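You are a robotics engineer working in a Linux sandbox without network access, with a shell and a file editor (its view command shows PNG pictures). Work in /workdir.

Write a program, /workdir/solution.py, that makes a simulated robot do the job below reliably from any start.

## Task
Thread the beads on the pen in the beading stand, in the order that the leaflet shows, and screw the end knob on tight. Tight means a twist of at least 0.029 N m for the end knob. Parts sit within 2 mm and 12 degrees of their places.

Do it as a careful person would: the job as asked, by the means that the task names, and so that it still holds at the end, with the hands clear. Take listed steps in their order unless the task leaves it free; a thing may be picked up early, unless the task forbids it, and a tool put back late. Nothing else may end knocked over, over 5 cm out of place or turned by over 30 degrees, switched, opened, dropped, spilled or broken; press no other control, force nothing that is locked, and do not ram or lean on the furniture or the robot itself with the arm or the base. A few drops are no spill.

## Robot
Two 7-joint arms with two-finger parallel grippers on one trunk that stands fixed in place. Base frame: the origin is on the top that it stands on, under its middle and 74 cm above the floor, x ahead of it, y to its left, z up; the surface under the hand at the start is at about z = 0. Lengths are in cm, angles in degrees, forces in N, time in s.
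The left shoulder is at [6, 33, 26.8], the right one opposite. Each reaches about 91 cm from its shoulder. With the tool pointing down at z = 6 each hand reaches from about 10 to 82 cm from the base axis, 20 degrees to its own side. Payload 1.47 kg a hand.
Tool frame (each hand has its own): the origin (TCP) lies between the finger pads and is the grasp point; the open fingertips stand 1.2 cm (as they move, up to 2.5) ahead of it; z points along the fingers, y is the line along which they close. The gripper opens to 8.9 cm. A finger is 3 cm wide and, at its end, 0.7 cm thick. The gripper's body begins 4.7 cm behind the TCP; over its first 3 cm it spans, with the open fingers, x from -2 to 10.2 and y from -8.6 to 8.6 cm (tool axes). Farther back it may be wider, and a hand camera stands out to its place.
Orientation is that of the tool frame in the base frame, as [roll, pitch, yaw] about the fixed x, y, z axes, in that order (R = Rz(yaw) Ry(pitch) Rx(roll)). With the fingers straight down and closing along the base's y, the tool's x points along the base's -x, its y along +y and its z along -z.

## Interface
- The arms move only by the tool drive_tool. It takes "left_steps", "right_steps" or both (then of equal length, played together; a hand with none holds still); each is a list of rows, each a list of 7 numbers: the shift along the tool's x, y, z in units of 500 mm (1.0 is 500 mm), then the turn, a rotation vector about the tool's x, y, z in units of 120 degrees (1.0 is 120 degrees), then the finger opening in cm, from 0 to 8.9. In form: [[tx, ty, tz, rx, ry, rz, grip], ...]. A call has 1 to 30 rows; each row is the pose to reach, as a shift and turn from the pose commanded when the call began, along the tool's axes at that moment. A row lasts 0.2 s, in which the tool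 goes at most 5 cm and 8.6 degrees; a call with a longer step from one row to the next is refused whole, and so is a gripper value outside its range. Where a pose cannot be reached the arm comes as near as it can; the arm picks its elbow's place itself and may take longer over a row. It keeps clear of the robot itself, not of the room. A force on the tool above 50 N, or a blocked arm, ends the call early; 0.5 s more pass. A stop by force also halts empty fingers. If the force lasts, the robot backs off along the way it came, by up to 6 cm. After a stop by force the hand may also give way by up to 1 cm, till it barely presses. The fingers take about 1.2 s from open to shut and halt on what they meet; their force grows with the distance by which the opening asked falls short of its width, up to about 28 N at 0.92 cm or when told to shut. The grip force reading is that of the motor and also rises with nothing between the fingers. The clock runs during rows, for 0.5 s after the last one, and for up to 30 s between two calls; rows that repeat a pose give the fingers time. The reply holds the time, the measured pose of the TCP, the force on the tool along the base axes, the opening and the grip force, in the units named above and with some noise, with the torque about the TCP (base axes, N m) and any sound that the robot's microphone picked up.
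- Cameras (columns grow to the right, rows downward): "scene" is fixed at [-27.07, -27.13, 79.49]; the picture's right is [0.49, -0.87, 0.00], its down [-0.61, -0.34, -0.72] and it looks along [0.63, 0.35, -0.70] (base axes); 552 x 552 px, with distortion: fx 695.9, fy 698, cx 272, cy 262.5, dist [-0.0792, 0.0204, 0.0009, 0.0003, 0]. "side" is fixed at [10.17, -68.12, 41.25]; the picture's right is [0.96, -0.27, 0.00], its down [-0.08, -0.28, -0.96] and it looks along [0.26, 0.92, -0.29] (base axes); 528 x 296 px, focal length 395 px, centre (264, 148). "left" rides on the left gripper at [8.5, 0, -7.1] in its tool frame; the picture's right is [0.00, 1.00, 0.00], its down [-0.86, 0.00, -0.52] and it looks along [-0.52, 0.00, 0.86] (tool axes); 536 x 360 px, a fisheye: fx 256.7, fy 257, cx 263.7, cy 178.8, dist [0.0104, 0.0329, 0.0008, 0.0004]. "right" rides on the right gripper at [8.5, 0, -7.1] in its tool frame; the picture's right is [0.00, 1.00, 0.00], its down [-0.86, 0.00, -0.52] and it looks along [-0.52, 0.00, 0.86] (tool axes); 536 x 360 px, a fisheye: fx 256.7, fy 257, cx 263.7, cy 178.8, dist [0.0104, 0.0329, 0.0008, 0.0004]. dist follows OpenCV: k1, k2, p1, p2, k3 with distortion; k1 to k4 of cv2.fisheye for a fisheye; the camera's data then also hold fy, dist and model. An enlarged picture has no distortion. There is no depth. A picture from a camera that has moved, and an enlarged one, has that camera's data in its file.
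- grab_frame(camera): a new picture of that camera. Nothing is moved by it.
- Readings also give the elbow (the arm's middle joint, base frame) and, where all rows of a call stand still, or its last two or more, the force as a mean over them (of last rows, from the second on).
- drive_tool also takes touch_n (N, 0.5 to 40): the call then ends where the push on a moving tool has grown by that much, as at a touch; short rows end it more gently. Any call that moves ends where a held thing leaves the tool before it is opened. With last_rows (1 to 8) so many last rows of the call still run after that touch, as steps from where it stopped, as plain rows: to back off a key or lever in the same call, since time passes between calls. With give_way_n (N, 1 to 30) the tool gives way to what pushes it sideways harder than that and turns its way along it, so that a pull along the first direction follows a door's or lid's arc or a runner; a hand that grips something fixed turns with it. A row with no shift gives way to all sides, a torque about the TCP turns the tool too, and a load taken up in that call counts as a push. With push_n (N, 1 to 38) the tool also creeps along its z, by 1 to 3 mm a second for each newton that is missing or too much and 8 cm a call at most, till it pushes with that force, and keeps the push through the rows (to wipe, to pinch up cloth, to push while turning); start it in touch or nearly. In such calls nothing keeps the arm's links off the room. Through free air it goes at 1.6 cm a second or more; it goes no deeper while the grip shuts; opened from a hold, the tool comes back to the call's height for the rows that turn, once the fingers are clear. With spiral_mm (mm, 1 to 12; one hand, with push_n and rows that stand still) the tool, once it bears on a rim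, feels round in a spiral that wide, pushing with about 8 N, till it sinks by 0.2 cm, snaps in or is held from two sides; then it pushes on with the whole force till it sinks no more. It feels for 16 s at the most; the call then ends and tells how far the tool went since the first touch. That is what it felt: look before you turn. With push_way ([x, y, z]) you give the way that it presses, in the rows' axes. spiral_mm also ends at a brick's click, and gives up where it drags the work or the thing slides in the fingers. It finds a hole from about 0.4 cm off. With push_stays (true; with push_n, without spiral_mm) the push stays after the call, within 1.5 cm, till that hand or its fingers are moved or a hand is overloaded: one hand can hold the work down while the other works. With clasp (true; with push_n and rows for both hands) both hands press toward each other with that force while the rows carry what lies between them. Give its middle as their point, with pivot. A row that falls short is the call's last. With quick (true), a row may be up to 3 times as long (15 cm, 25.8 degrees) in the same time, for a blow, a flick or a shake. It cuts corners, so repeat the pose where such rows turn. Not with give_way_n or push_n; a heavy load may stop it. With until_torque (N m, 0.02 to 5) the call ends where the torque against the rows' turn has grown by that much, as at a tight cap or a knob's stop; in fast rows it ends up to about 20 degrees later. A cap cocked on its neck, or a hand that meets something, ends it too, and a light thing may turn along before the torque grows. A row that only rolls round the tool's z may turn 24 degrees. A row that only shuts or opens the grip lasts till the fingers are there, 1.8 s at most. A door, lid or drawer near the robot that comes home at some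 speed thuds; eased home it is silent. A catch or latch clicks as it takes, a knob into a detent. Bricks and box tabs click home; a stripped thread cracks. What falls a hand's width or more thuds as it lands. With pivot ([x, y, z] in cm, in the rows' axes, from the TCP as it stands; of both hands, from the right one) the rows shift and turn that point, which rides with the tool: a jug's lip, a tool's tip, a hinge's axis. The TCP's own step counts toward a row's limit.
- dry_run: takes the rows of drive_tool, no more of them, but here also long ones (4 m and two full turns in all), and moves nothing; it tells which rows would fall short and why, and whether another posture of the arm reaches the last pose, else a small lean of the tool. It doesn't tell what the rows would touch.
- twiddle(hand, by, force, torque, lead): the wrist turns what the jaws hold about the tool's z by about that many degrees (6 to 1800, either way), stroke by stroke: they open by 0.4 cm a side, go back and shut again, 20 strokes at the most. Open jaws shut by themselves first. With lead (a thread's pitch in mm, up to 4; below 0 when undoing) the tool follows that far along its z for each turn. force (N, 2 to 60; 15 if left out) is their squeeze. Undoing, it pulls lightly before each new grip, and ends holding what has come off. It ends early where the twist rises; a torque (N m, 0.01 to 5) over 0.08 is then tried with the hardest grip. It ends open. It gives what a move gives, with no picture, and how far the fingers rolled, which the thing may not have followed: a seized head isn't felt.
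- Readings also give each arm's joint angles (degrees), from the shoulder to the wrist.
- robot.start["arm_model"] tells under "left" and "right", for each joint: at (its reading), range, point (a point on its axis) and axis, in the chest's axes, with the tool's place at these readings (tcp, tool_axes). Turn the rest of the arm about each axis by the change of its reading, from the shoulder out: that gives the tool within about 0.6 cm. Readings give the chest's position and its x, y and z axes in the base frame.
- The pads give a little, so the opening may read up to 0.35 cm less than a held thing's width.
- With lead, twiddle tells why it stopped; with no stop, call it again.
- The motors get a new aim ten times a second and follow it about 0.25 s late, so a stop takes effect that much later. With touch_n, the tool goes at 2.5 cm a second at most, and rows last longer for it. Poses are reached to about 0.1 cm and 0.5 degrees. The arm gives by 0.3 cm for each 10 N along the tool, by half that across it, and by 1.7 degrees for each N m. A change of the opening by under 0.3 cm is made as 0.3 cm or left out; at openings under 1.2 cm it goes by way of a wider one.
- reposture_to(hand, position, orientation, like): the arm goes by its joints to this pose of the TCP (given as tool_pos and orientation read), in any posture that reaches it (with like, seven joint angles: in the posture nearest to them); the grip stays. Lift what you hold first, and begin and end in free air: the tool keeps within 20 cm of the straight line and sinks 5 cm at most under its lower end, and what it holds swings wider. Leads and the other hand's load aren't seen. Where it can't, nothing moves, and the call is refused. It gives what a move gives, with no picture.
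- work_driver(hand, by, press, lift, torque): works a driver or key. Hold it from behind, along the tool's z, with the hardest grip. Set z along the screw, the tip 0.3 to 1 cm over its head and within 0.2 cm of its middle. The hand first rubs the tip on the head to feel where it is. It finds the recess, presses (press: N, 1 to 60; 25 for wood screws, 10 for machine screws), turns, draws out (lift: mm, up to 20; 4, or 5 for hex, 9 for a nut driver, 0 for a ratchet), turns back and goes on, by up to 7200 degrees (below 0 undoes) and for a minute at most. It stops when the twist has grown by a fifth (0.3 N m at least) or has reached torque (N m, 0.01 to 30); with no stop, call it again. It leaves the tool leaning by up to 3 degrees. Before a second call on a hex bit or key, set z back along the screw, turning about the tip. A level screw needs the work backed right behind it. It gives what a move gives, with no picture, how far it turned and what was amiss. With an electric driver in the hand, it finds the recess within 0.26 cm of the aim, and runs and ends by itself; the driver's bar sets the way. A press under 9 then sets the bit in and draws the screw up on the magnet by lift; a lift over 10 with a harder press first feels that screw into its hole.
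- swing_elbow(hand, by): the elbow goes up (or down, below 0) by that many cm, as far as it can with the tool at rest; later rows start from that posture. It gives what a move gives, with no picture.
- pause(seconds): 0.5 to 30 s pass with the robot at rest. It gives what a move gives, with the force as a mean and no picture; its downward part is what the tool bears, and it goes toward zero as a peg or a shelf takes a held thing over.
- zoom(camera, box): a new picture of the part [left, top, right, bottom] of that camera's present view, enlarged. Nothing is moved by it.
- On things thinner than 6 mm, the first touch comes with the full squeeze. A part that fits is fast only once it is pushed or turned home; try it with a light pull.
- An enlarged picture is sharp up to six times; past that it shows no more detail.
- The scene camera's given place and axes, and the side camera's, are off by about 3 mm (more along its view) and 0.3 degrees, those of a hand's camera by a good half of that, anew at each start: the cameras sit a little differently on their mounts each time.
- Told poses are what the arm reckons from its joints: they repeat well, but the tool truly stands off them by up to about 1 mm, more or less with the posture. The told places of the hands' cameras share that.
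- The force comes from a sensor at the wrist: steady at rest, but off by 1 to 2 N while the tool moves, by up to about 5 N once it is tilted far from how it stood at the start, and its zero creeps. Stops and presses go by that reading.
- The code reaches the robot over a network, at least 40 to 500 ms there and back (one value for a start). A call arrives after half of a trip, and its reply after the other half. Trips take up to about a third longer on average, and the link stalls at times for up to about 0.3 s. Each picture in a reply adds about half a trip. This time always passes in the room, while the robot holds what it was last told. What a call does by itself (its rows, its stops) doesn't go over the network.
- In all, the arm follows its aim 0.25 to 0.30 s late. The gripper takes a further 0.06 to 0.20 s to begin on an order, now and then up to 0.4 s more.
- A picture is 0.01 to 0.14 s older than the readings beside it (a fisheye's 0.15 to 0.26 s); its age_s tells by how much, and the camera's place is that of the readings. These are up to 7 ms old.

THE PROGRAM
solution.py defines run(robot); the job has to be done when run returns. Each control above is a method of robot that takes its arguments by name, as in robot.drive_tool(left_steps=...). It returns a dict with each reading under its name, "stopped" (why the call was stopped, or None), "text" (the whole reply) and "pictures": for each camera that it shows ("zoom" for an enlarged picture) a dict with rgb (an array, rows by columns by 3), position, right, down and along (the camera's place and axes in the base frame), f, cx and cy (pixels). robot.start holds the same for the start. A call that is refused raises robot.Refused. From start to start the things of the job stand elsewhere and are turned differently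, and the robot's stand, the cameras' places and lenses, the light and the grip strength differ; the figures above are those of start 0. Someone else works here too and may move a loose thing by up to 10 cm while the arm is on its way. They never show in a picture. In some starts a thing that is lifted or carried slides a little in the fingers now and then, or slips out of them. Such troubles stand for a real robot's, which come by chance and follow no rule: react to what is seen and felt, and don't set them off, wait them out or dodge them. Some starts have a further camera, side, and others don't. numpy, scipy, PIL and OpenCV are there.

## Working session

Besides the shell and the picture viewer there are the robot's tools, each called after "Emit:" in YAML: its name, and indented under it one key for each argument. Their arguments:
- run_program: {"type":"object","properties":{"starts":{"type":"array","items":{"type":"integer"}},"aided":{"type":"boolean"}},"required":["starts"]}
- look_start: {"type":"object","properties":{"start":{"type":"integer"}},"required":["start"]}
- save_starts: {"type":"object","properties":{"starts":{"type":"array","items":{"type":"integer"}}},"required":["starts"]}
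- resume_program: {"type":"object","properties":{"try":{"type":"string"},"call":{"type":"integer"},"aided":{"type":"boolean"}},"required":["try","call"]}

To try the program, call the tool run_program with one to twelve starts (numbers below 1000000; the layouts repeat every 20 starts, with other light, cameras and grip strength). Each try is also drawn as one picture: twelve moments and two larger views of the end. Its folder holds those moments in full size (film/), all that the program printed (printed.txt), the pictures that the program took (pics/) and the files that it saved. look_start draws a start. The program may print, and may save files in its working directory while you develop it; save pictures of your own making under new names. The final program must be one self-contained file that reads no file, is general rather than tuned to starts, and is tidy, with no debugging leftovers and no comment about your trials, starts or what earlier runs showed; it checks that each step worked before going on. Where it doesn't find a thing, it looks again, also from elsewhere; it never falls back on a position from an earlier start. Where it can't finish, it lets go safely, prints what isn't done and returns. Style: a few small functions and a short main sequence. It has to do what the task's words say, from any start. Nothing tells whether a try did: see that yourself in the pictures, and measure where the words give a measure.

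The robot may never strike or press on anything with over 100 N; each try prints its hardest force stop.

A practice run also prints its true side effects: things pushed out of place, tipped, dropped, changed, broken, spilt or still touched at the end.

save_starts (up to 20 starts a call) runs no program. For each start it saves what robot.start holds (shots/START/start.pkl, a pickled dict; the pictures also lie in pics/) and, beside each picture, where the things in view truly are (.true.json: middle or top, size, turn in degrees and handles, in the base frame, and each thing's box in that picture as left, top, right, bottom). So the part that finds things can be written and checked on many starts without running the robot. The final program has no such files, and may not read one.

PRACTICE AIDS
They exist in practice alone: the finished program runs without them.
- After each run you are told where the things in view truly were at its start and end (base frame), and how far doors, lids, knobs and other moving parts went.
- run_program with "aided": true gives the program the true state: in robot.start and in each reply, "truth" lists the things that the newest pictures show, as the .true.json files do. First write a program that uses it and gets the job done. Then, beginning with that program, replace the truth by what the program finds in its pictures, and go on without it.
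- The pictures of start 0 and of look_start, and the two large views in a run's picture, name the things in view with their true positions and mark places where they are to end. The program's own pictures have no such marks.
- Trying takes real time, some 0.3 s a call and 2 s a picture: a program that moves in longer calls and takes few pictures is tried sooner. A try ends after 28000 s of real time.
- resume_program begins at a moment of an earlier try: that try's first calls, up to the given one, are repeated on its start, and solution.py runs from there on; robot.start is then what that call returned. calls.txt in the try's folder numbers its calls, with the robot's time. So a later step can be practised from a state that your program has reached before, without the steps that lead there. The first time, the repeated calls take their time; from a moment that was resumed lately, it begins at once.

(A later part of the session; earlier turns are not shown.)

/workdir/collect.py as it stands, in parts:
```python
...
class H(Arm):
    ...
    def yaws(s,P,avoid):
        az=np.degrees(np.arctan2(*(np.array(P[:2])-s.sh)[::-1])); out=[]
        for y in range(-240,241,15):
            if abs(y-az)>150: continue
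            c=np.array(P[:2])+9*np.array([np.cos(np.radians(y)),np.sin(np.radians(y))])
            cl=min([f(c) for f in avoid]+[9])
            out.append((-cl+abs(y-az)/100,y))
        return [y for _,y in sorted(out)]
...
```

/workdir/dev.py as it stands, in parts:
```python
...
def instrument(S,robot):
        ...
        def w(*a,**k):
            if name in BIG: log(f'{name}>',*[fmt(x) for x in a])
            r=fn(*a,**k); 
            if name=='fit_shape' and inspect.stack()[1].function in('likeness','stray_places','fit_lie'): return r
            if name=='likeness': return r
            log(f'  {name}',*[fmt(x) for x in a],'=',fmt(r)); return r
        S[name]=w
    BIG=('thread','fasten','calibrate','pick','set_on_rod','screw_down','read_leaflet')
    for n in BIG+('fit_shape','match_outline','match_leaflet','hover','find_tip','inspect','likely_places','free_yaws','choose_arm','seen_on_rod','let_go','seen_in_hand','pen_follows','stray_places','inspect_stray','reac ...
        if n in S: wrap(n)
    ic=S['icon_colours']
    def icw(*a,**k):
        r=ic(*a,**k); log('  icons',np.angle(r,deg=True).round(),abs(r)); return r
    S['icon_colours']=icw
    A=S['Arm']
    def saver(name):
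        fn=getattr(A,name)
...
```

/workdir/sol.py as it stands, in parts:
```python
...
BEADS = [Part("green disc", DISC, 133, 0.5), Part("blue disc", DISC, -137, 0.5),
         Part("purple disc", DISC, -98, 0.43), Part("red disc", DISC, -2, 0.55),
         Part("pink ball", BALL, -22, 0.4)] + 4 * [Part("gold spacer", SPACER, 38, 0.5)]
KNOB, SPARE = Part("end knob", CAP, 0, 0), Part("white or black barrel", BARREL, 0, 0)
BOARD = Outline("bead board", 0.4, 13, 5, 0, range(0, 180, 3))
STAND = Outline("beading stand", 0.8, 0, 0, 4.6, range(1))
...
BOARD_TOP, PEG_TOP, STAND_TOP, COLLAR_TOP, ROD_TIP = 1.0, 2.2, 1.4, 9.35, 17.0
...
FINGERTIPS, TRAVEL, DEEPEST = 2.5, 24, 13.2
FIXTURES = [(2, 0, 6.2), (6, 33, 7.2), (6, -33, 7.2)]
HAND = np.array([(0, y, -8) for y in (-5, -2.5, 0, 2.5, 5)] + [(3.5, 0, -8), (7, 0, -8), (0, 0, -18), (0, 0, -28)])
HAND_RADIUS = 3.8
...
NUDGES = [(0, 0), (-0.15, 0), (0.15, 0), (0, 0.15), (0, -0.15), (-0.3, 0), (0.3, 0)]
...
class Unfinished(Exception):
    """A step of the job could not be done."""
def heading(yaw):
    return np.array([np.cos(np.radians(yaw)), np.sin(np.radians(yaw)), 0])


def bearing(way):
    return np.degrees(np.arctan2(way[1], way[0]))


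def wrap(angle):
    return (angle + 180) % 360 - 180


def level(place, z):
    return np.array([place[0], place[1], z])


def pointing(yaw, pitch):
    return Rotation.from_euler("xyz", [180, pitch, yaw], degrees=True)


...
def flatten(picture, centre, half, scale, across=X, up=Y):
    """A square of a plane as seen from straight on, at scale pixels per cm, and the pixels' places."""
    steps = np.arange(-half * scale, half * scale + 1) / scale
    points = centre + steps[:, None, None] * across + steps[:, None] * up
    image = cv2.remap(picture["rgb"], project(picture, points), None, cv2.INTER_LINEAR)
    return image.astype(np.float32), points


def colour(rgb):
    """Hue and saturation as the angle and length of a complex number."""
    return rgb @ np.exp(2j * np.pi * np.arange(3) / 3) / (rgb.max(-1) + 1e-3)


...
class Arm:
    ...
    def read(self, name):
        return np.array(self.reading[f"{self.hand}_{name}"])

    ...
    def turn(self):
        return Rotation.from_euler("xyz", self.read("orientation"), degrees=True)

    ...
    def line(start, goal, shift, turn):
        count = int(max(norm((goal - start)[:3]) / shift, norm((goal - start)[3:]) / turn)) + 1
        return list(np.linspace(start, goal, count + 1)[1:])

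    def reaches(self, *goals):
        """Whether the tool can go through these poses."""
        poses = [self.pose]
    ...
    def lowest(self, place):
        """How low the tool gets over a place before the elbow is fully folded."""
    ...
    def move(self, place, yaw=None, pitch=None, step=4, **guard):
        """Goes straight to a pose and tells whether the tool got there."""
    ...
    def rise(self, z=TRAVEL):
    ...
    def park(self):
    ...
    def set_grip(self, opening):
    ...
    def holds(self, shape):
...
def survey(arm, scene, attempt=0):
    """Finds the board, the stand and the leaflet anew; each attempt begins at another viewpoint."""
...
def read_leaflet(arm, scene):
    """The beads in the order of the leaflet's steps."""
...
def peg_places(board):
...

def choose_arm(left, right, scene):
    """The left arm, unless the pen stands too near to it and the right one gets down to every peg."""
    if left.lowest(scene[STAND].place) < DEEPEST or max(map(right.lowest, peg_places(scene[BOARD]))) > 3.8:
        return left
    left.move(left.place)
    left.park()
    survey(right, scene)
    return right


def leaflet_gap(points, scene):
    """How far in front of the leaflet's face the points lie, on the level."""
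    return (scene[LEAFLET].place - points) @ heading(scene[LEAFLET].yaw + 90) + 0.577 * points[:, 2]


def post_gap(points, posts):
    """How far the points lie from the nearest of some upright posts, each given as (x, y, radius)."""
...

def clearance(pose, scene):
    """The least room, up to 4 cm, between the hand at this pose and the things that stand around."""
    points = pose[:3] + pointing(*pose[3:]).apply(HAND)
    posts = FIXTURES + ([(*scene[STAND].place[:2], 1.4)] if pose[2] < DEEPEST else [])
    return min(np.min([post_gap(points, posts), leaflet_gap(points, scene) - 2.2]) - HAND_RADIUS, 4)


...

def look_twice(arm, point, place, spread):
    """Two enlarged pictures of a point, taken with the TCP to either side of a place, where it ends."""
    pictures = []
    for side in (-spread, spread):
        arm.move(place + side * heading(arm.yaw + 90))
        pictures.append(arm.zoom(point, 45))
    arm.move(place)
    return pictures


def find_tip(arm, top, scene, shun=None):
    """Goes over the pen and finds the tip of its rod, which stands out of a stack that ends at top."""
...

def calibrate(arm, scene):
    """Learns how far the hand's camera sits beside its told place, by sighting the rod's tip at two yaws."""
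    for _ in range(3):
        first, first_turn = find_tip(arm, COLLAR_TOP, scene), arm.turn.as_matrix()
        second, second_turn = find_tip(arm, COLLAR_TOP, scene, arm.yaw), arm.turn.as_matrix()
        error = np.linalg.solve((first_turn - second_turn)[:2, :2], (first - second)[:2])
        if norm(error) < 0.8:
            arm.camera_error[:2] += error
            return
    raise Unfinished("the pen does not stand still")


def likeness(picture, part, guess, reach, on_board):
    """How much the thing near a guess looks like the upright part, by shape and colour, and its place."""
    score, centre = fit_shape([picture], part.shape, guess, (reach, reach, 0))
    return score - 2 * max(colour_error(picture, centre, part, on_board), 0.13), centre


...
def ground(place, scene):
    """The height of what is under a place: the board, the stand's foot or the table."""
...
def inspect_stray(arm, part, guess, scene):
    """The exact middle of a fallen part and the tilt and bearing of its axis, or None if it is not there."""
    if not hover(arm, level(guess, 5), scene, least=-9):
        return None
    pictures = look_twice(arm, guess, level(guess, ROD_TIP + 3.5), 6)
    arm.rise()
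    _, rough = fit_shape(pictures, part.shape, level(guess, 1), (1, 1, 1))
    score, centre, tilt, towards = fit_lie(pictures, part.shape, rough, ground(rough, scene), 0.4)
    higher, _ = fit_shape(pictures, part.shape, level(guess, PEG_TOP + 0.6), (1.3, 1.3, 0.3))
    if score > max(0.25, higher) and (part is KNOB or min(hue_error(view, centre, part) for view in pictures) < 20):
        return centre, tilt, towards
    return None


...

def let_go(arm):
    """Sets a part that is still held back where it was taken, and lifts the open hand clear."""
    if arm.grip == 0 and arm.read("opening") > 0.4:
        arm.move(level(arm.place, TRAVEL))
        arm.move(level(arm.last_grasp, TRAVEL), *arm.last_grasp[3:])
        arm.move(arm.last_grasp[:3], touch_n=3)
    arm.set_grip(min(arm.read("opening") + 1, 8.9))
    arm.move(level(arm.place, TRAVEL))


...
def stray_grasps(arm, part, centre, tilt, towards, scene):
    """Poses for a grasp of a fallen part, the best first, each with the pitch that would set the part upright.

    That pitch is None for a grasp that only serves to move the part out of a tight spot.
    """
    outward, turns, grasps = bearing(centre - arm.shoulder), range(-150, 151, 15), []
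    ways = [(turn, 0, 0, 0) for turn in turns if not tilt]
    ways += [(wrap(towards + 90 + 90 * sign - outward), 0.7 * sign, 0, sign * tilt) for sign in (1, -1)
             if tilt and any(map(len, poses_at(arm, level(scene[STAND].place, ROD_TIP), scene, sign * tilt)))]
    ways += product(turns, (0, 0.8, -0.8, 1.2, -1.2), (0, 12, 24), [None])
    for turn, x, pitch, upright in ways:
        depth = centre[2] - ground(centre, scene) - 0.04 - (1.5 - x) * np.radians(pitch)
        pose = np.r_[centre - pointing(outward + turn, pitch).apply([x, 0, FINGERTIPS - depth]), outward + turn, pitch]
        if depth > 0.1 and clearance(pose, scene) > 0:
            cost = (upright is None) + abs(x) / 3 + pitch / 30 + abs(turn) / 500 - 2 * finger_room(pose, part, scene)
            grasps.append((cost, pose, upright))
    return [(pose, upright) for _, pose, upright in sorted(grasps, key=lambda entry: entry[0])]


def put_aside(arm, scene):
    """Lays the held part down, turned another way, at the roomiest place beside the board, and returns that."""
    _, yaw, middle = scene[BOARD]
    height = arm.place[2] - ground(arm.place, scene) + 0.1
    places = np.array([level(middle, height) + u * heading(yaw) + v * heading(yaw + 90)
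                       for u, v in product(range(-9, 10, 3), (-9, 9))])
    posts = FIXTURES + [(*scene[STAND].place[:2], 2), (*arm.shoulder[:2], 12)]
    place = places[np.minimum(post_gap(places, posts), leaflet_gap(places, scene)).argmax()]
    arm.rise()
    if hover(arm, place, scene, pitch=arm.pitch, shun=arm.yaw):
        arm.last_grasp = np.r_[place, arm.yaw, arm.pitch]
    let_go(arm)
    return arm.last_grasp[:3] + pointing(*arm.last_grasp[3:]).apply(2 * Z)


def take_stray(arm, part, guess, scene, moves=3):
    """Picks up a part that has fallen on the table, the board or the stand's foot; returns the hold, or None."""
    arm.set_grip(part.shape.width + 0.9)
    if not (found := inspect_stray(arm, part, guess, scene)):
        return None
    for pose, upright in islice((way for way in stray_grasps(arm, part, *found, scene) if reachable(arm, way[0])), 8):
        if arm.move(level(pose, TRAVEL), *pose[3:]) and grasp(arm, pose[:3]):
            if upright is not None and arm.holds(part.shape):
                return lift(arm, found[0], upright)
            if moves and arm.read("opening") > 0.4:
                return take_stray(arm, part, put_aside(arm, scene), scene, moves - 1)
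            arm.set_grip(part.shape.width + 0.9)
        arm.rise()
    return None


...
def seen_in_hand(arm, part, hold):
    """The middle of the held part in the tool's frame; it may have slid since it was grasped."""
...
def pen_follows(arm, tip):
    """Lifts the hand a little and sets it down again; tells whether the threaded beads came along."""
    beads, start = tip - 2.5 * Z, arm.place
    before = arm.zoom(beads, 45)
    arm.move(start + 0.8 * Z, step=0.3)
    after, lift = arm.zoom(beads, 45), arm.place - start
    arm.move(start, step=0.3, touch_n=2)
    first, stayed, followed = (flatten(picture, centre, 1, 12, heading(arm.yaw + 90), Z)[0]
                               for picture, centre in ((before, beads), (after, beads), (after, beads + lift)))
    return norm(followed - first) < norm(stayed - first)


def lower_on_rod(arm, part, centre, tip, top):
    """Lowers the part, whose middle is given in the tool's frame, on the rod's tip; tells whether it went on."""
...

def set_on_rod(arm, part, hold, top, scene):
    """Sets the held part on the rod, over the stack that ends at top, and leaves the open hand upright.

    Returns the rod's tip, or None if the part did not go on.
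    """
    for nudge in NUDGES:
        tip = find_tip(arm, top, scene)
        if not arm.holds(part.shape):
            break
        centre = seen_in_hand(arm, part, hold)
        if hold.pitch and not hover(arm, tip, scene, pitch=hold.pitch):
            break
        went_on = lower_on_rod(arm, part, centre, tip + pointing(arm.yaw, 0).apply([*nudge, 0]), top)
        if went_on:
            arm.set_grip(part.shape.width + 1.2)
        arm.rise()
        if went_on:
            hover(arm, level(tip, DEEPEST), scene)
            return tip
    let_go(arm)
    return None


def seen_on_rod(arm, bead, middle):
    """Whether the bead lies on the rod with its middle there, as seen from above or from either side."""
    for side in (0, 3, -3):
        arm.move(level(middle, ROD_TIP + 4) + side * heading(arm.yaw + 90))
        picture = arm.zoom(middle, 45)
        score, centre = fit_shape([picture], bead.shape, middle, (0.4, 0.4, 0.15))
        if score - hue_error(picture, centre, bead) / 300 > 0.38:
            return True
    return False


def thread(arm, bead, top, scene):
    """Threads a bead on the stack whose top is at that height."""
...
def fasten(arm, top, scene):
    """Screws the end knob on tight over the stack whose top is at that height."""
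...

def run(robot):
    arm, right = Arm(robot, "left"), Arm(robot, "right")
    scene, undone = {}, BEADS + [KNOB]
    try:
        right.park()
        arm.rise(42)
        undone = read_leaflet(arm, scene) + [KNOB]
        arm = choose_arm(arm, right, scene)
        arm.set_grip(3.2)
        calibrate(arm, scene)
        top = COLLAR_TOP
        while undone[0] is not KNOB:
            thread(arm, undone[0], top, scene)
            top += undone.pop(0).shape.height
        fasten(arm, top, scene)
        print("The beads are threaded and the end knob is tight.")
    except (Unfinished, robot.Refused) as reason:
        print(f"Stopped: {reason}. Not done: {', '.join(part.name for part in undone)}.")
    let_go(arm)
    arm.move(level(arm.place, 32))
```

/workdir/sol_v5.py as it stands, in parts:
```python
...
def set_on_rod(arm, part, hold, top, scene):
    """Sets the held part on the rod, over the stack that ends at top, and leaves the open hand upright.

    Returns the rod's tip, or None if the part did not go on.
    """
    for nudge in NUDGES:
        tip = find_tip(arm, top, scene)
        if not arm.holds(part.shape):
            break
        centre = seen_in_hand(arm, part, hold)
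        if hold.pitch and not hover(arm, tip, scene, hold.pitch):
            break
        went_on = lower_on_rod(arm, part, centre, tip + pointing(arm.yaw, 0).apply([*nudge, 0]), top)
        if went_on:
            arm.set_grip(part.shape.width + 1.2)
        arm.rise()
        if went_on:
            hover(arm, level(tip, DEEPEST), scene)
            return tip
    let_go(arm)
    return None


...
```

```bash
cd /workdir; cp sol.py sol_v6.py; python3 - <<'E'
s=open('sol.py').read()
def rep(a,b):
    global s
    assert s.count(a)==1,(s.count(a),a); s=s.replace(a,b)
def between(a,b,new):
    global s
    i=s.index(a); j=s.index(b,i); s=s[:i]+new+s[j:]
between('def choose_arm(','def leaflet_gap(','''def needs_right_arm(left, right, scene):
    """Whether the pen stands too near to the left arm while the right one gets down to every peg."""
    return left.lowest(scene[STAND].place) > DEEPEST and max(map(right.lowest, peg_places(scene[BOARD]))) < 3.8


''')
between('def clearance(','def look_twice(','''def hand_points(pose):
    return pose[:3] + pointing(*pose[3:]).apply(HAND)


def clearance(pose, scene):
    """The least room, up to 4 cm, between the hand at this pose and the things that stand around."""
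    points = hand_points(pose)
    posts = FIXTURES + ([(*scene[STAND].place[:2], 1.4)] if pose[2] < DEEPEST else [])
    return min(np.min([post_gap(points, posts), leaflet_gap(points, scene) - 2.2]) - HAND_RADIUS, 4)


def reachable(arm, pose, scene):
    """Whether the hand can go over a pose, straight down to it and up again; a tilted one must pass the leaflet."""
    low = max(pose[2], arm.lowest(pose[:3]))
    if abs(pose[4]) > 30 and any(leaflet_gap(hand_points(step), scene).min() < HAND_RADIUS + 1.5
                                 for step in arm.line(np.r_[pose[:3], arm.pose[3:]], pose, 30, 15)):
        return False
    return arm.reaches(*[[*level(pose, z), *pose[3:]] for z in (TRAVEL, low, low + 2, low + 5, TRAVEL)])


def poses_at(arm, place, scene, pitch=0, shun=None):
    """Yields the poses at a place that are within reach, those first that leave the hand the most room."""
    outward, most = bearing(place - arm.shoulder), 180 if abs(pitch) > 30 else 105
    poses = [np.r_[place, outward + turn, pitch] for turn in range(-most, most + 1, 15)
             if shun is None or abs(outward + turn - shun) > 70]
    poses.sort(key=lambda pose: abs(pose[3] - outward) / 100 - clearance(pose, scene))
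    return (pose for pose in poses if reachable(arm, pose, scene))


def hover(arm, place, scene, pitch=0, shun=None):
    """Goes over a place at the best yaw that is far from the shunned one, and tells whether it could."""
    return any(arm.move(level(pose, TRAVEL), *pose[3:]) for pose in poses_at(arm, place, scene, pitch, shun))


''')
rep("hover(arm, level(guess, 5), scene, least=-9)","hover(arm, level(guess, 5), scene)")
rep("hover(arm, tip, scene, pitch=hold.pitch)","hover(arm, tip, scene, hold.pitch)")
rep("hover(arm, place, scene, pitch=arm.pitch, shun=arm.yaw)","hover(arm, place, scene, arm.pitch, arm.yaw)")
rep('''    for pose, upright in islice((way for way in stray_grasps(arm, part, *found, scene) if reachable(arm, way[0])), 8):
''','''    within_reach = (way for way in stray_grasps(arm, part, *found, scene)[:40] if reachable(arm, way[0], scene))
    for pose, upright in islice(within_reach, 8):
''')
rep('''    ways += [(wrap(towards + 90 + 90 * sign - outward), 0.7 * sign, 0, sign * tilt) for sign in (1, -1)
             if tilt and any(map(len, poses_at(arm, level(scene[STAND].place, ROD_TIP), scene, sign * tilt)))]
''','''    for sign in (1, -1):
        if tilt and next(poses_at(arm, level(scene[STAND].place, ROD_TIP), scene, sign * tilt), None) is not None:
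            ways.append((wrap(towards + 90 + 90 * sign - outward), 0.7 * sign, 0, sign * tilt))
''')
between('def calibrate(','def likeness(','''def calibrate(arm, top, scene):
    """Learns how far the hand's camera sits beside its told place, by sighting the rod's tip at two yaws."""
    for _ in range(3):
        first, first_turn = find_tip(arm, top, scene), arm.turn.as_matrix()
        second, second_turn = find_tip(arm, top, scene, arm.yaw), arm.turn.as_matrix()
        error = np.linalg.solve((first_turn - second_turn)[:2, :2], (first - second)[:2])
        if norm(error) < 0.8:
            arm.camera_error[:2] += error
            return
    raise Unfinished("the pen does not stand still")


''')
between('def put_aside(','def take_stray(','''def put_aside(arm, scene, height):
    """Lets the held part go, turned another way, at the roomiest place beside the board, and returns that."""
    _, yaw, middle = scene[BOARD]
    places = np.array([level(middle, height) + u * heading(yaw) + v * heading(yaw + 90)
                       for u, v in product(range(-9, 10, 3), (-9, 9))])
    posts = FIXTURES + [(*scene[STAND].place[:2], 2), (*arm.shoulder[:2], 12)]
    place = places[np.minimum(post_gap(places, posts), leaflet_gap(places, scene)).argmax()]
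    arm.rise()
    if hover(arm, place, scene, arm.last_grasp[4], arm.last_grasp[3]):
        arm.last_grasp = np.r_[place, arm.yaw, arm.pitch]
    let_go(arm)
    return arm.last_grasp[:3] + pointing(*arm.last_grasp[3:]).apply(2 * Z)


''')
rep("return take_stray(arm, part, put_aside(arm, scene), scene, moves - 1)","""place = put_aside(arm, scene, pose[2] - ground(found[0], scene) + 0.1)
                return take_stray(arm, part, place, scene, moves - 1)""")
rep('''    first, stayed, followed = (flatten(picture, centre, 1, 12, heading(arm.yaw + 90), Z)[0]
                               for picture, centre in ((before, beads), (after, beads), (after, beads + lift)))
    return norm(followed - first) < norm(stayed - first)''','''    first, stayed, followed = (colour(flatten(picture, centre, 1, 12, heading(arm.yaw + 90), Z)[0][8:17] + 20)
                               for picture, centre in ((before, beads), (after, beads), (after, beads + lift)))
    return norm(followed - first) < 0.65 * norm(stayed - first)''')
rep('''            hover(arm, level(tip, DEEPEST), scene)
            return tip
    let_go(arm)
    return None''','''            hover(arm, level(tip, DEEPEST), scene)
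            return tip
    if arm.read("opening") > 0.4:
        put_aside(arm, scene, FINGERTIPS + 1)
    return None''')
between('def run(robot):','    except (Unfinished, robot.Refused)','''def assemble(arm, undone, scene):
    """Puts the parts on the pen one after the other, and strikes each off the list once it is there."""
    top = COLLAR_TOP + sum(part.shape.height for part in BEADS + [KNOB]) - sum(part.shape.height for part in undone)
    arm.set_grip(3.2)
    calibrate(arm, top, scene)
    while undone[0] is not KNOB:
        thread(arm, undone[0], top, scene)
        top += undone.pop(0).shape.height
    fasten(arm, top, scene)


def change_arms(arms, scene):
    let_go(arms[0])
    arms[0].park()
    arms.reverse()
    survey(arms[0], scene)


def run(robot):
    arms, scene, undone = [Arm(robot, "left"), Arm(robot, "right")], {}, BEADS + [KNOB]
    try:
        arms[1].park()
        arms[0].rise(42)
        undone = read_leaflet(arms[0], scene) + [KNOB]
        if needs_right_arm(*arms, scene):
            change_arms(arms, scene)
        try:
            assemble(arms[0], undone, scene)
        except Unfinished as reason:
            print(f"The other hand takes over: {reason}.")
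            change_arms(arms, scene)
            assemble(arms[0], undone, scene)
        print("The beads are threaded and the end knob is tight.")
''')
rep('''    let_go(arm)
    arm.move(level(arm.place, 32))''','''    let_go(arms[0])
    arms[0].move(level(arms[0].place, 32))''')
open('sol.py','w').write(s)
E
python3 -c "import sol"; awk 'length>120' sol.py; grep -n "def let_go" -A10 sol.py; grep -n "def park" -A5 sol.py; grep -n "left.move(left.place)" -B3 -A3 sol_v6.py
```

```text
581:def let_go(arm):
582-    """Sets a part that is still held back where it was taken, and lifts the open hand clear."""
583-    if arm.grip == 0 and arm.read("opening") > 0.4:
584-        arm.move(level(arm.place, TRAVEL))
585-        arm.move(level(arm.last_grasp, TRAVEL), *arm.last_grasp[3:])
586-        arm.move(arm.last_grasp[:3], touch_n=3)
587-    arm.set_grip(min(arm.read("opening") + 1, 8.9))
588-    arm.move(level(arm.place, TRAVEL))
589-
590-
591-def take_from_peg(arm, part, guess, scene):
321:    def park(self):
322-        self.rise(42)
323-        if not self.reposture([25, 58 * self.side, 44], 0, 0, [30, -50, -40, 104, -32, 114, -13]):
324-            raise Unfinished(f"the {self.hand} arm could not be parked")
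325-
326-    def overlook(self, place, yaw, pitch=0):
402-    """The left arm, unless the pen stands too near to it and the right one gets down to every peg."""
403-    if left.lowest(scene[STAND].place) < DEEPEST or max(map(right.lowest, peg_places(scene[BOARD]))) > 3.8:
404-        return left
405:    left.move(left.place)
406-    left.park()
407-    survey(right, scene)
408-    return right
```

```bash
cd /workdir; python3 - <<'E'
s=open('sol.py').read()
def rep(a,b):
    global s
    assert s.count(a)==1,(s.count(a),a); s=s.replace(a,b)
def between(a,b,new):
    global s
    i=s.index(a); j=s.index(b,i); s=s[:i]+new+s[j:]
rep('''    arm.set_grip(min(arm.read("opening") + 1, 8.9))
    arm.move(level(arm.place, TRAVEL))''','''    arm.set_grip(min(arm.read("opening") + 1, 8.9))
    arm.move(level(arm.place, max(arm.place[2], TRAVEL)))''')
between('def set_on_rod(','def seen_on_rod(','''def set_on_rod(arm, part, hold, top, scene):
    """Sets the held part on the rod, over the stack that ends at top, and returns the rod's tip.

    Returns None if the part has fallen, or if it would not go on and was put aside.
    """
    for nudge in NUDGES:
        tip, yaw = find_tip(arm, top, scene), arm.yaw
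        if not arm.holds(part.shape):
            break
        centre = seen_in_hand(arm, part, hold)
        if hold.pitch and not hover(arm, tip, scene, hold.pitch):
            break
        went_on = lower_on_rod(arm, part, centre, tip + pointing(arm.yaw, 0).apply([*nudge, 0]), top)
        if went_on:
            arm.set_grip(part.shape.width + 1.2)
        arm.rise()
        arm.move(level(tip, TRAVEL), yaw, 0)
        if went_on:
            return tip
    if arm.read("opening") > 0.4:
        put_aside(arm, scene, FINGERTIPS + 1)
    return None


''')
rep('''    arm.move(place)
    high, low = free_yaws''','''    if not arm.move(place, touch_n=4):
        raise Unfinished("the hand does not get around the end knob")
    high, low = free_yaws''')
open('sol.py','w').write(s)
d=open('dev.py').read()
d=d.replace("'choose_arm',","'needs_right_arm','change_arms',")
open('dev.py','w').write(d)
E
python3 -c "import sol"
```

```text
(no output)
```

Emit:
run_program:
  starts: [305,311,314,315,316,318]
  aided: true

```text
start 305: the program ran to its end; ended at 1723 s after 1170 calls; force stops 0; side effects: none; picture: runs/033_start305/film.png
truly, at the start (base frame, cm): beadable pen middle [18.0, 27.5, 9.2], turned -90.0 degrees; disc bead middle [24.7, 2.2, 2.6], turned 76.0 degrees; spacer bead middle [23.3, 15.5, 2.5], turned 76.0 degrees; disc bead middle [19.2, -0.8, 2.6], turned 76.0 degrees; spacer bead middle [22.3, 11.4, 2.5], turned 76.0 degrees; glitter ball bead middle [26.7, 10.3, 3.1], turned 76.0 degrees; spacer bead middle [21.2, 7.4, 2.5], turned 76.0 degrees; disc bead middle [22.6, -6.0, 2.6], turned 76.0 degrees; spacer bead middle [20.2, 3.3, 2.5], turned 76.0 degrees; disc bead middle [18.1, -4.8, 2.6], turned 76.0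 degrees; end knob middle [27.8, 14.4, 2.9], turned 76.0 degrees; beading leaflet middle [42.7, 28.9, 13.3], turned -90.0 degrees; barrel bead middle [23.6, -1.9, 2.9], turned 76.0 degrees; barrel bead middle [25.7, 6.2, 2.9], turned 76.0 degrees; folded purple t-shirt middle [38.0, -23.0, 3.1], turned -89.0 degrees; folded purple t-shirt middle [39.0, -22.5, 1.0], turned -91.0 degrees
truly, at the end (base frame, cm): beadable pen middle [18.0, 27.5, 9.2], turned -90.0 degrees; disc bead middle [18.0, 27.5, 9.8], turned -1.0 degrees; disc bead middle [18.0, 27.4, 11.0], turned 7.0 degrees; spacer bead middle [18.0, 27.5, 11.6], turned -13.0 degrees; glitter ball bead middle [18.0, 27.4, 12.8], turned -84.0 degrees; spacer bead middle [17.9, 27.4, 15.2], turned -13.0 degrees; disc bead middle [18.0, 27.4, 14.6], turned 3.0 degrees; disc bead middle [18.0, 27.5, 15.8], turned 43.0 degrees; end knob middle [9.3, 2.5, 0.7], turned 129.0 degrees; barrel bead middle [2.4, 13.9, 2.9], turned 174.0 degrees; barrel bead middle [10.8, 13.0, 2.9], turned 174.0 degrees; bead board middle [4.3, 11.3, 1.3], turned -6.0 degrees; beading stand middle [18.0, 27.5, 2.6], turned -90.0 degrees
The other hand takes over: the end knob could not be picked up.
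Stopped: the end knob could not be picked up. Not done: end knob.

start 311: the program ran to its end; ended at 1302 s after 1056 calls; force stops 0; side effects: none; picture: runs/033_start311/film.png
truly, at the start (base frame, cm): beadable pen middle [28.0, 17.5, 9.2], turned -90.0 degrees; disc bead middle [25.3, -8.1, 2.6], turned 92.0 degrees; spacer bead middle [20.3, 4.3, 2.5], turned 92.0 degrees; disc bead middle [20.8, -12.5, 2.6], turned 92.0 degrees; spacer bead middle [20.4, 0.1, 2.5], turned 92.0 degrees; glitter ball bead middle [25.0, 0.3, 3.1], turned 92.0 degrees; spacer bead middle [20.6, -4.1, 2.5], turned 92.0 degrees; disc bead middle [25.6, -16.5, 2.6], turned 92.0 degrees; spacer bead middle [20.7, -8.3, 2.5], turned 92.0 degrees; disc bead middle [21.0, -16.7, 2.6], turned 92.0 degrees; end knob middle [24.9, 4.5, 2.9], turned 92.0 degrees; barrel bead middle [25.2, -3.9, 2.9], turned 92.0 degrees; barrel bead middle [25.4, -12.3, 2.9], turned 92.0 degrees; beading leaflet middle [54.0, 14.4, 13.3], turned -70.0 degrees; beading stand middle [28.0, 17.5, 2.6], turned -90.0 degrees; bead board middle [22.9, -6.1, 1.3], turned -88.0 degrees
truly, at the end (base frame, cm): beadable pen middle [28.0, 17.5, 9.2], turned -90.0 degrees; disc bead middle [28.0, 17.5, 9.8], turned 125.0 degrees; spacer bead middle [28.1, 17.5, 10.4], turned 128.0 degrees; disc bead middle [28.1, 17.5, 11.0], turned 121.0 degrees; spacer bead middle [28.1, 17.5, 11.6], turned 121.0 degrees; glitter ball bead middle [28.0, 17.4, 12.8], turned 122.0 degrees; spacer bead middle [28.0, 17.4, 14.0], turned 122.0 degrees; disc bead middle [28.1, 17.5, 14.6], turned 118.0 degrees; spacer bead middle [28.0, 17.5, 15.2], turned 131.0 degrees; disc bead middle [28.0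, 17.5, 15.8], turned 124.0 degrees; end knob middle [12.7, 24.9, 0.7], turned -158.0 degrees; barrel bead middle [31.7, -7.0, 1.5], turned -169.0 degrees; bead board middle [41.4, -10.7, 1.3], turned -178.0 degrees; barrel bead middle [53.2, -22.6, 0.5], turned -98.0 degrees; folded purple t-shirt middle [48.0, -32.9, 3.1], turned -89.0 degrees; folded purple t-shirt middle [49.0, -32.5, 1.0], turned -91.0 degrees
The other hand takes over: the end knob could not be picked up.
Stopped: the end knob could not be picked up. Not done: end knob.

start 314: the program ran to its end; ended at 1674 s after 1047 calls; force stops 0; side effects: none; picture: runs/033_start314/film.png
truly, at the start (base frame, cm): beadable pen middle [23.0, 7.5, 9.2], turned -90.0 degrees; disc bead middle [28.8, -16.2, 2.6], turned 69.0 degrees; spacer bead middle [29.0, -2.8, 2.5], turned 69.0 degrees; disc bead middle [23.1, -18.5, 2.6], turned 69.0 degrees; spacer bead middle [27.5, -6.7, 2.5], turned 69.0 degrees; glitter ball bead middle [31.8, -8.3, 3.1], turned 69.0 degrees; spacer bead middle [26.0, -10.6, 2.5], turned 69.0 degrees; disc bead middle [25.9, -24.0, 2.6], turned 69.0 degrees; spacer bead middle [24.5, -14.6, 2.5], turned 69.0 degrees; disc bead middle [21.6, -22.4, 2.6], turned 69.0 degrees; end knob middle [33.3, -4.4, 2.9], turned 69.0 degrees; beading leaflet middle [52.1, -0.2, 13.3], turned -79.0 degrees; barrel bead middle [30.3, -12.2, 2.9], turned 69.0 degrees; folded purple t-shirt middle [43.0, -43.0, 3.1], turned -89.0 degrees; bead board middle [27.4, -13.4, 1.3], turned -111.0 degrees; barrel bead middle [27.4, -20.1, 2.9], turned 69.0 degrees
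truly, at the end (base frame, cm): beadable pen middle [23.0, 7.5, 9.2], turned -90.0 degrees; disc bead middle [23.0, 7.5, 9.8], turned 78.0 degrees; disc bead middle [23.0, 7.5, 11.0], turned 89.0 degrees; glitter ball bead middle [23.0, 7.5, 12.8], turned 65.0 degrees; disc bead middle [23.0, 7.5, 14.6], turned 99.0 degrees; disc bead middle [23.0, 7.4, 15.8], turned 97.0 degrees; end knob middle [30.8, -30.3, 0.6], turned -118.0 degrees; barrel bead middle [30.3, -12.2, 2.9], turned 70.0 degrees; barrel bead middle [27.4, -20.1, 2.9], turned 70.0 degrees; bead board middle [27.4, -13.4, 1.3], turned -110.0 degrees; beading leaflet middle [52.1, -0.2, 13.3], turned -79.0 degrees; beading stand middle [23.0, 7.5, 2.6], turned -90.0 degrees; folded purple t-shirt middle [43.0, -43.0, 3.1], turned -89.0 degrees
The other hand takes over: the end knob could not be picked up.
Stopped: the end knob could not be picked up. Not done: end knob.

start 315: the program ran to its end; ended at 1000 s after 628 calls; force stops 0; side effects: none; picture: runs/033_start315/film.png
truly, at the start (base frame, cm): beadable pen middle [28.0, 12.5, 9.2], turned -90.0 degrees; disc bead middle [24.7, -14.3, 2.6], turned 61.0 degrees; spacer bead middle [26.8, -1.1, 2.5], turned 61.0 degrees; disc bead middle [18.6, -15.7, 2.6], turned 61.0 degrees; spacer bead middle [24.8, -4.8, 2.5], turned 61.0 degrees; glitter ball bead middle [28.8, -7.0, 3.1], turned 61.0 degrees; spacer bead middle [22.7, -8.4, 2.5], turned 61.0 degrees; disc bead middle [20.5, -21.7, 2.6], turned 61.0 degrees; spacer bead middle [20.7, -12.1, 2.5], turned 61.0 degrees; disc bead middle [16.5, -19.4, 2.6], turned 61.0 degrees; end knob middle [30.9, -3.4, 2.9], turned 61.0 degrees; beading leaflet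 middle [56.1, 13.2, 13.3], turned -78.0 degrees; barrel bead middle [26.7, -10.7, 2.9], turned 61.0 degrees; folded purple t-shirt middle [48.0, -37.9, 3.1], turned -89.0 degrees; beading stand middle [28.0, 12.5, 2.6], turned -90.0 degrees; folded purple t-shirt middle [49.0, -37.5, 1.0], turned -91.0 degrees
truly, at the end (base frame, cm): beadable pen middle [28.0, 12.5, 9.2], turned -96.0 degrees; disc bead middle [28.0, 12.6, 9.8], turned 75.0 degrees; spacer bead middle [28.0, 12.6, 10.4], turned 63.0 degrees; disc bead middle [28.0, 12.5, 11.0], turned 86.0 degrees; spacer bead middle [28.0, 12.6, 11.7], turned 56.0 degrees; glitter ball bead middle [28.0, 12.5, 12.8], turned 65.0 degrees; spacer bead middle [28.0, 12.5, 15.3], turned 71.0 degrees; disc bead middle [28.0, 12.6, 14.6], turned 106.0 degrees; spacer bead middle [28.0, 12.6, 14.0], turned 83.0 degrees; disc bead middle [28.0, 12.5, 15.9], turned -22.0 degrees; end knob middle [28.0, 12.5, 17.0], turned -89.0 degrees; beading stand middle [28.0, 12.5, 2.6], turned -90.0 degrees; beading leaflet middle [56.1, 13.2, 13.3], turned -78.0 degrees; barrel bead middle [26.9, -10.7, 2.9], turned 61.0 degrees; bead board middle [23.9, -11.3, 1.3], turned -120.0 degrees; barrel bead middle [22.7, -18.0, 2.9], turned 60.0 degrees
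The beads are threaded and the end knob is tight.

start 316: the program ran to its end; ended at 1026 s after 684 calls; force stops 0; side effects: none; picture: runs/033_start316/film.png
truly, at the start (base frame, cm): beadable pen middle [18.0, 7.5, 9.2], turned -90.0 degrees; disc bead middle [24.8, -14.2, 2.6], turned 92.0 degrees; spacer bead middle [19.8, -1.8, 2.5], turned 92.0 degrees; disc bead middle [20.4, -18.6, 2.6], turned 92.0 degrees; spacer bead middle [19.9, -6.0, 2.5], turned 92.0 degrees; glitter ball bead middle [24.5, -5.8, 3.1], turned 92.0 degrees; spacer bead middle [20.1, -10.2, 2.5], turned 92.0 degrees; disc bead middle [25.1, -22.6, 2.6], turned 92.0 degrees; spacer bead middle [20.2, -14.4, 2.5], turned 92.0 degrees; disc bead middle [20.5, -22.8, 2.6], turned 92.0 degrees; end knob middle [24.4, -1.6, 2.9], turned 92.0 degrees; folded purple t-shirt middle [38.0, -43.0, 3.1], turned -89.0 degrees; folded purple t-shirt middle [39.0, -42.5, 1.0], turned -91.0 degrees; beading leaflet middle [44.3, -6.6, 13.3], turned -78.0 degrees; barrel bead middle [24.7, -10.0, 2.9], turned 92.0 degrees; barrel bead middle [25.0, -18.4, 2.9], turned 92.0 degrees
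truly, at the end (base frame, cm): beadable pen middle [18.0, 7.5, 9.3], turned -123.0 degrees; disc bead middle [18.0, 7.5, 9.9], turned 94.0 degrees; spacer bead middle [18.0, 7.5, 10.5], turned 107.0 degrees; disc bead middle [18.0, 7.5, 11.1], turned 113.0 degrees; spacer bead middle [18.0, 7.4, 11.8], turned 115.0 degrees; glitter ball bead middle [18.0, 7.5, 12.9], turned 104.0 degrees; spacer bead middle [18.0, 7.5, 15.3], turned 87.0 degrees; disc bead middle [18.0, 7.5, 14.7], turned 102.0 degrees; spacer bead middle [18.0, 7.5, 14.1], turned 94.0 degrees; disc bead middle [18.0, 7.5, 16.0], turned 37.0 degrees; end knob middle [18.0, 7.5, 17.0], turned 41.0 degrees; beading stand middle [18.0, 7.5, 2.6], turned -117.0 degrees; barrel bead middle [24.6, -10.1, 2.9], turned 92.0 degrees; bead board middle [22.4, -12.2, 1.3], turned -88.0 degrees; beading leaflet middle [44.3, -6.6, 13.3], turned -78.0 degrees; barrel bead middle [24.9, -18.5, 2.9], turned 92.0 degrees
The beads are threaded and the end knob is tight.

start 318: the program ran to its end; ended at 884 s after 625 calls; force stops 0; side effects: none; picture: runs/033_start318/film.png
truly, at the start (base frame, cm): beadable pen middle [28.0, 22.5, 9.2], turned -90.0 degrees; disc bead middle [32.4, -0.6, 2.6], turned 70.0 degrees; spacer bead middle [32.4, 12.8, 2.5], turned 70.0 degrees; disc bead middle [26.6, -3.0, 2.6], turned 70.0 degrees; spacer bead middle [31.0, 8.8, 2.5], turned 70.0 degrees; glitter ball bead middle [35.3, 7.2, 3.1], turned 70.0 degrees; spacer bead middle [29.5, 4.9, 2.5], turned 70.0 degrees; disc bead middle [29.5, -8.5, 2.6], turned 70.0 degrees; spacer bead middle [28.1, 0.9, 2.5], turned 70.0 degrees; disc bead middle [25.2, -7.0, 2.6], turned 70.0 degrees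; end knob middle [36.7, 11.2, 2.9], turned 70.0 degrees; folded purple t-shirt middle [48.0, -27.9, 3.1], turned -89.0 degrees; folded purple t-shirt middle [49.0, -27.5, 1.0], turned -91.0 degrees; barrel bead middle [31.0, -4.6, 2.9], turned 70.0 degrees; beading leaflet middle [56.0, 22.4, 13.3], turned -85.0 degrees; barrel bead middle [33.8, 3.3, 2.9], turned 70.0 degrees
truly, at the end (base frame, cm): beadable pen middle [28.0, 22.5, 9.2], turned -96.0 degrees; disc bead middle [27.9, 22.5, 9.8], turned 78.0 degrees; spacer bead middle [28.0, 22.5, 10.4], turned 79.0 degrees; disc bead middle [28.0, 22.5, 11.0], turned 95.0 degrees; spacer bead middle [28.0, 22.5, 11.6], turned 74.0 degrees; glitter ball bead middle [28.0, 22.5, 12.8], turned 74.0 degrees; spacer bead middle [28.0, 22.5, 14.0], turned 80.0 degrees; disc bead middle [28.0, 22.5, 14.6], turned 95.0 degrees; spacer bead middle [28.0, 22.5, 15.2], turned 79.0 degrees; disc bead middle [28.0, 22.5, 15.8], turned 100.0 degrees; end knob middle [28.0, 22.5, 16.9], turned -116.0 degrees; beading stand middle [28.0, 22.5, 2.6], turned -90.0 degrees; barrel bead middle [33.8, 3.3, 2.9], turned 70.0 degrees; beading leaflet middle [56.0, 22.4, 13.3], turned -85.0 degrees; bead board middle [30.9, 2.1, 1.3], turned -110.0 degrees; barrel bead middle [30.9, -4.6, 2.9], turned 70.0 degrees
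The beads are threaded and the end knob is tight.
```

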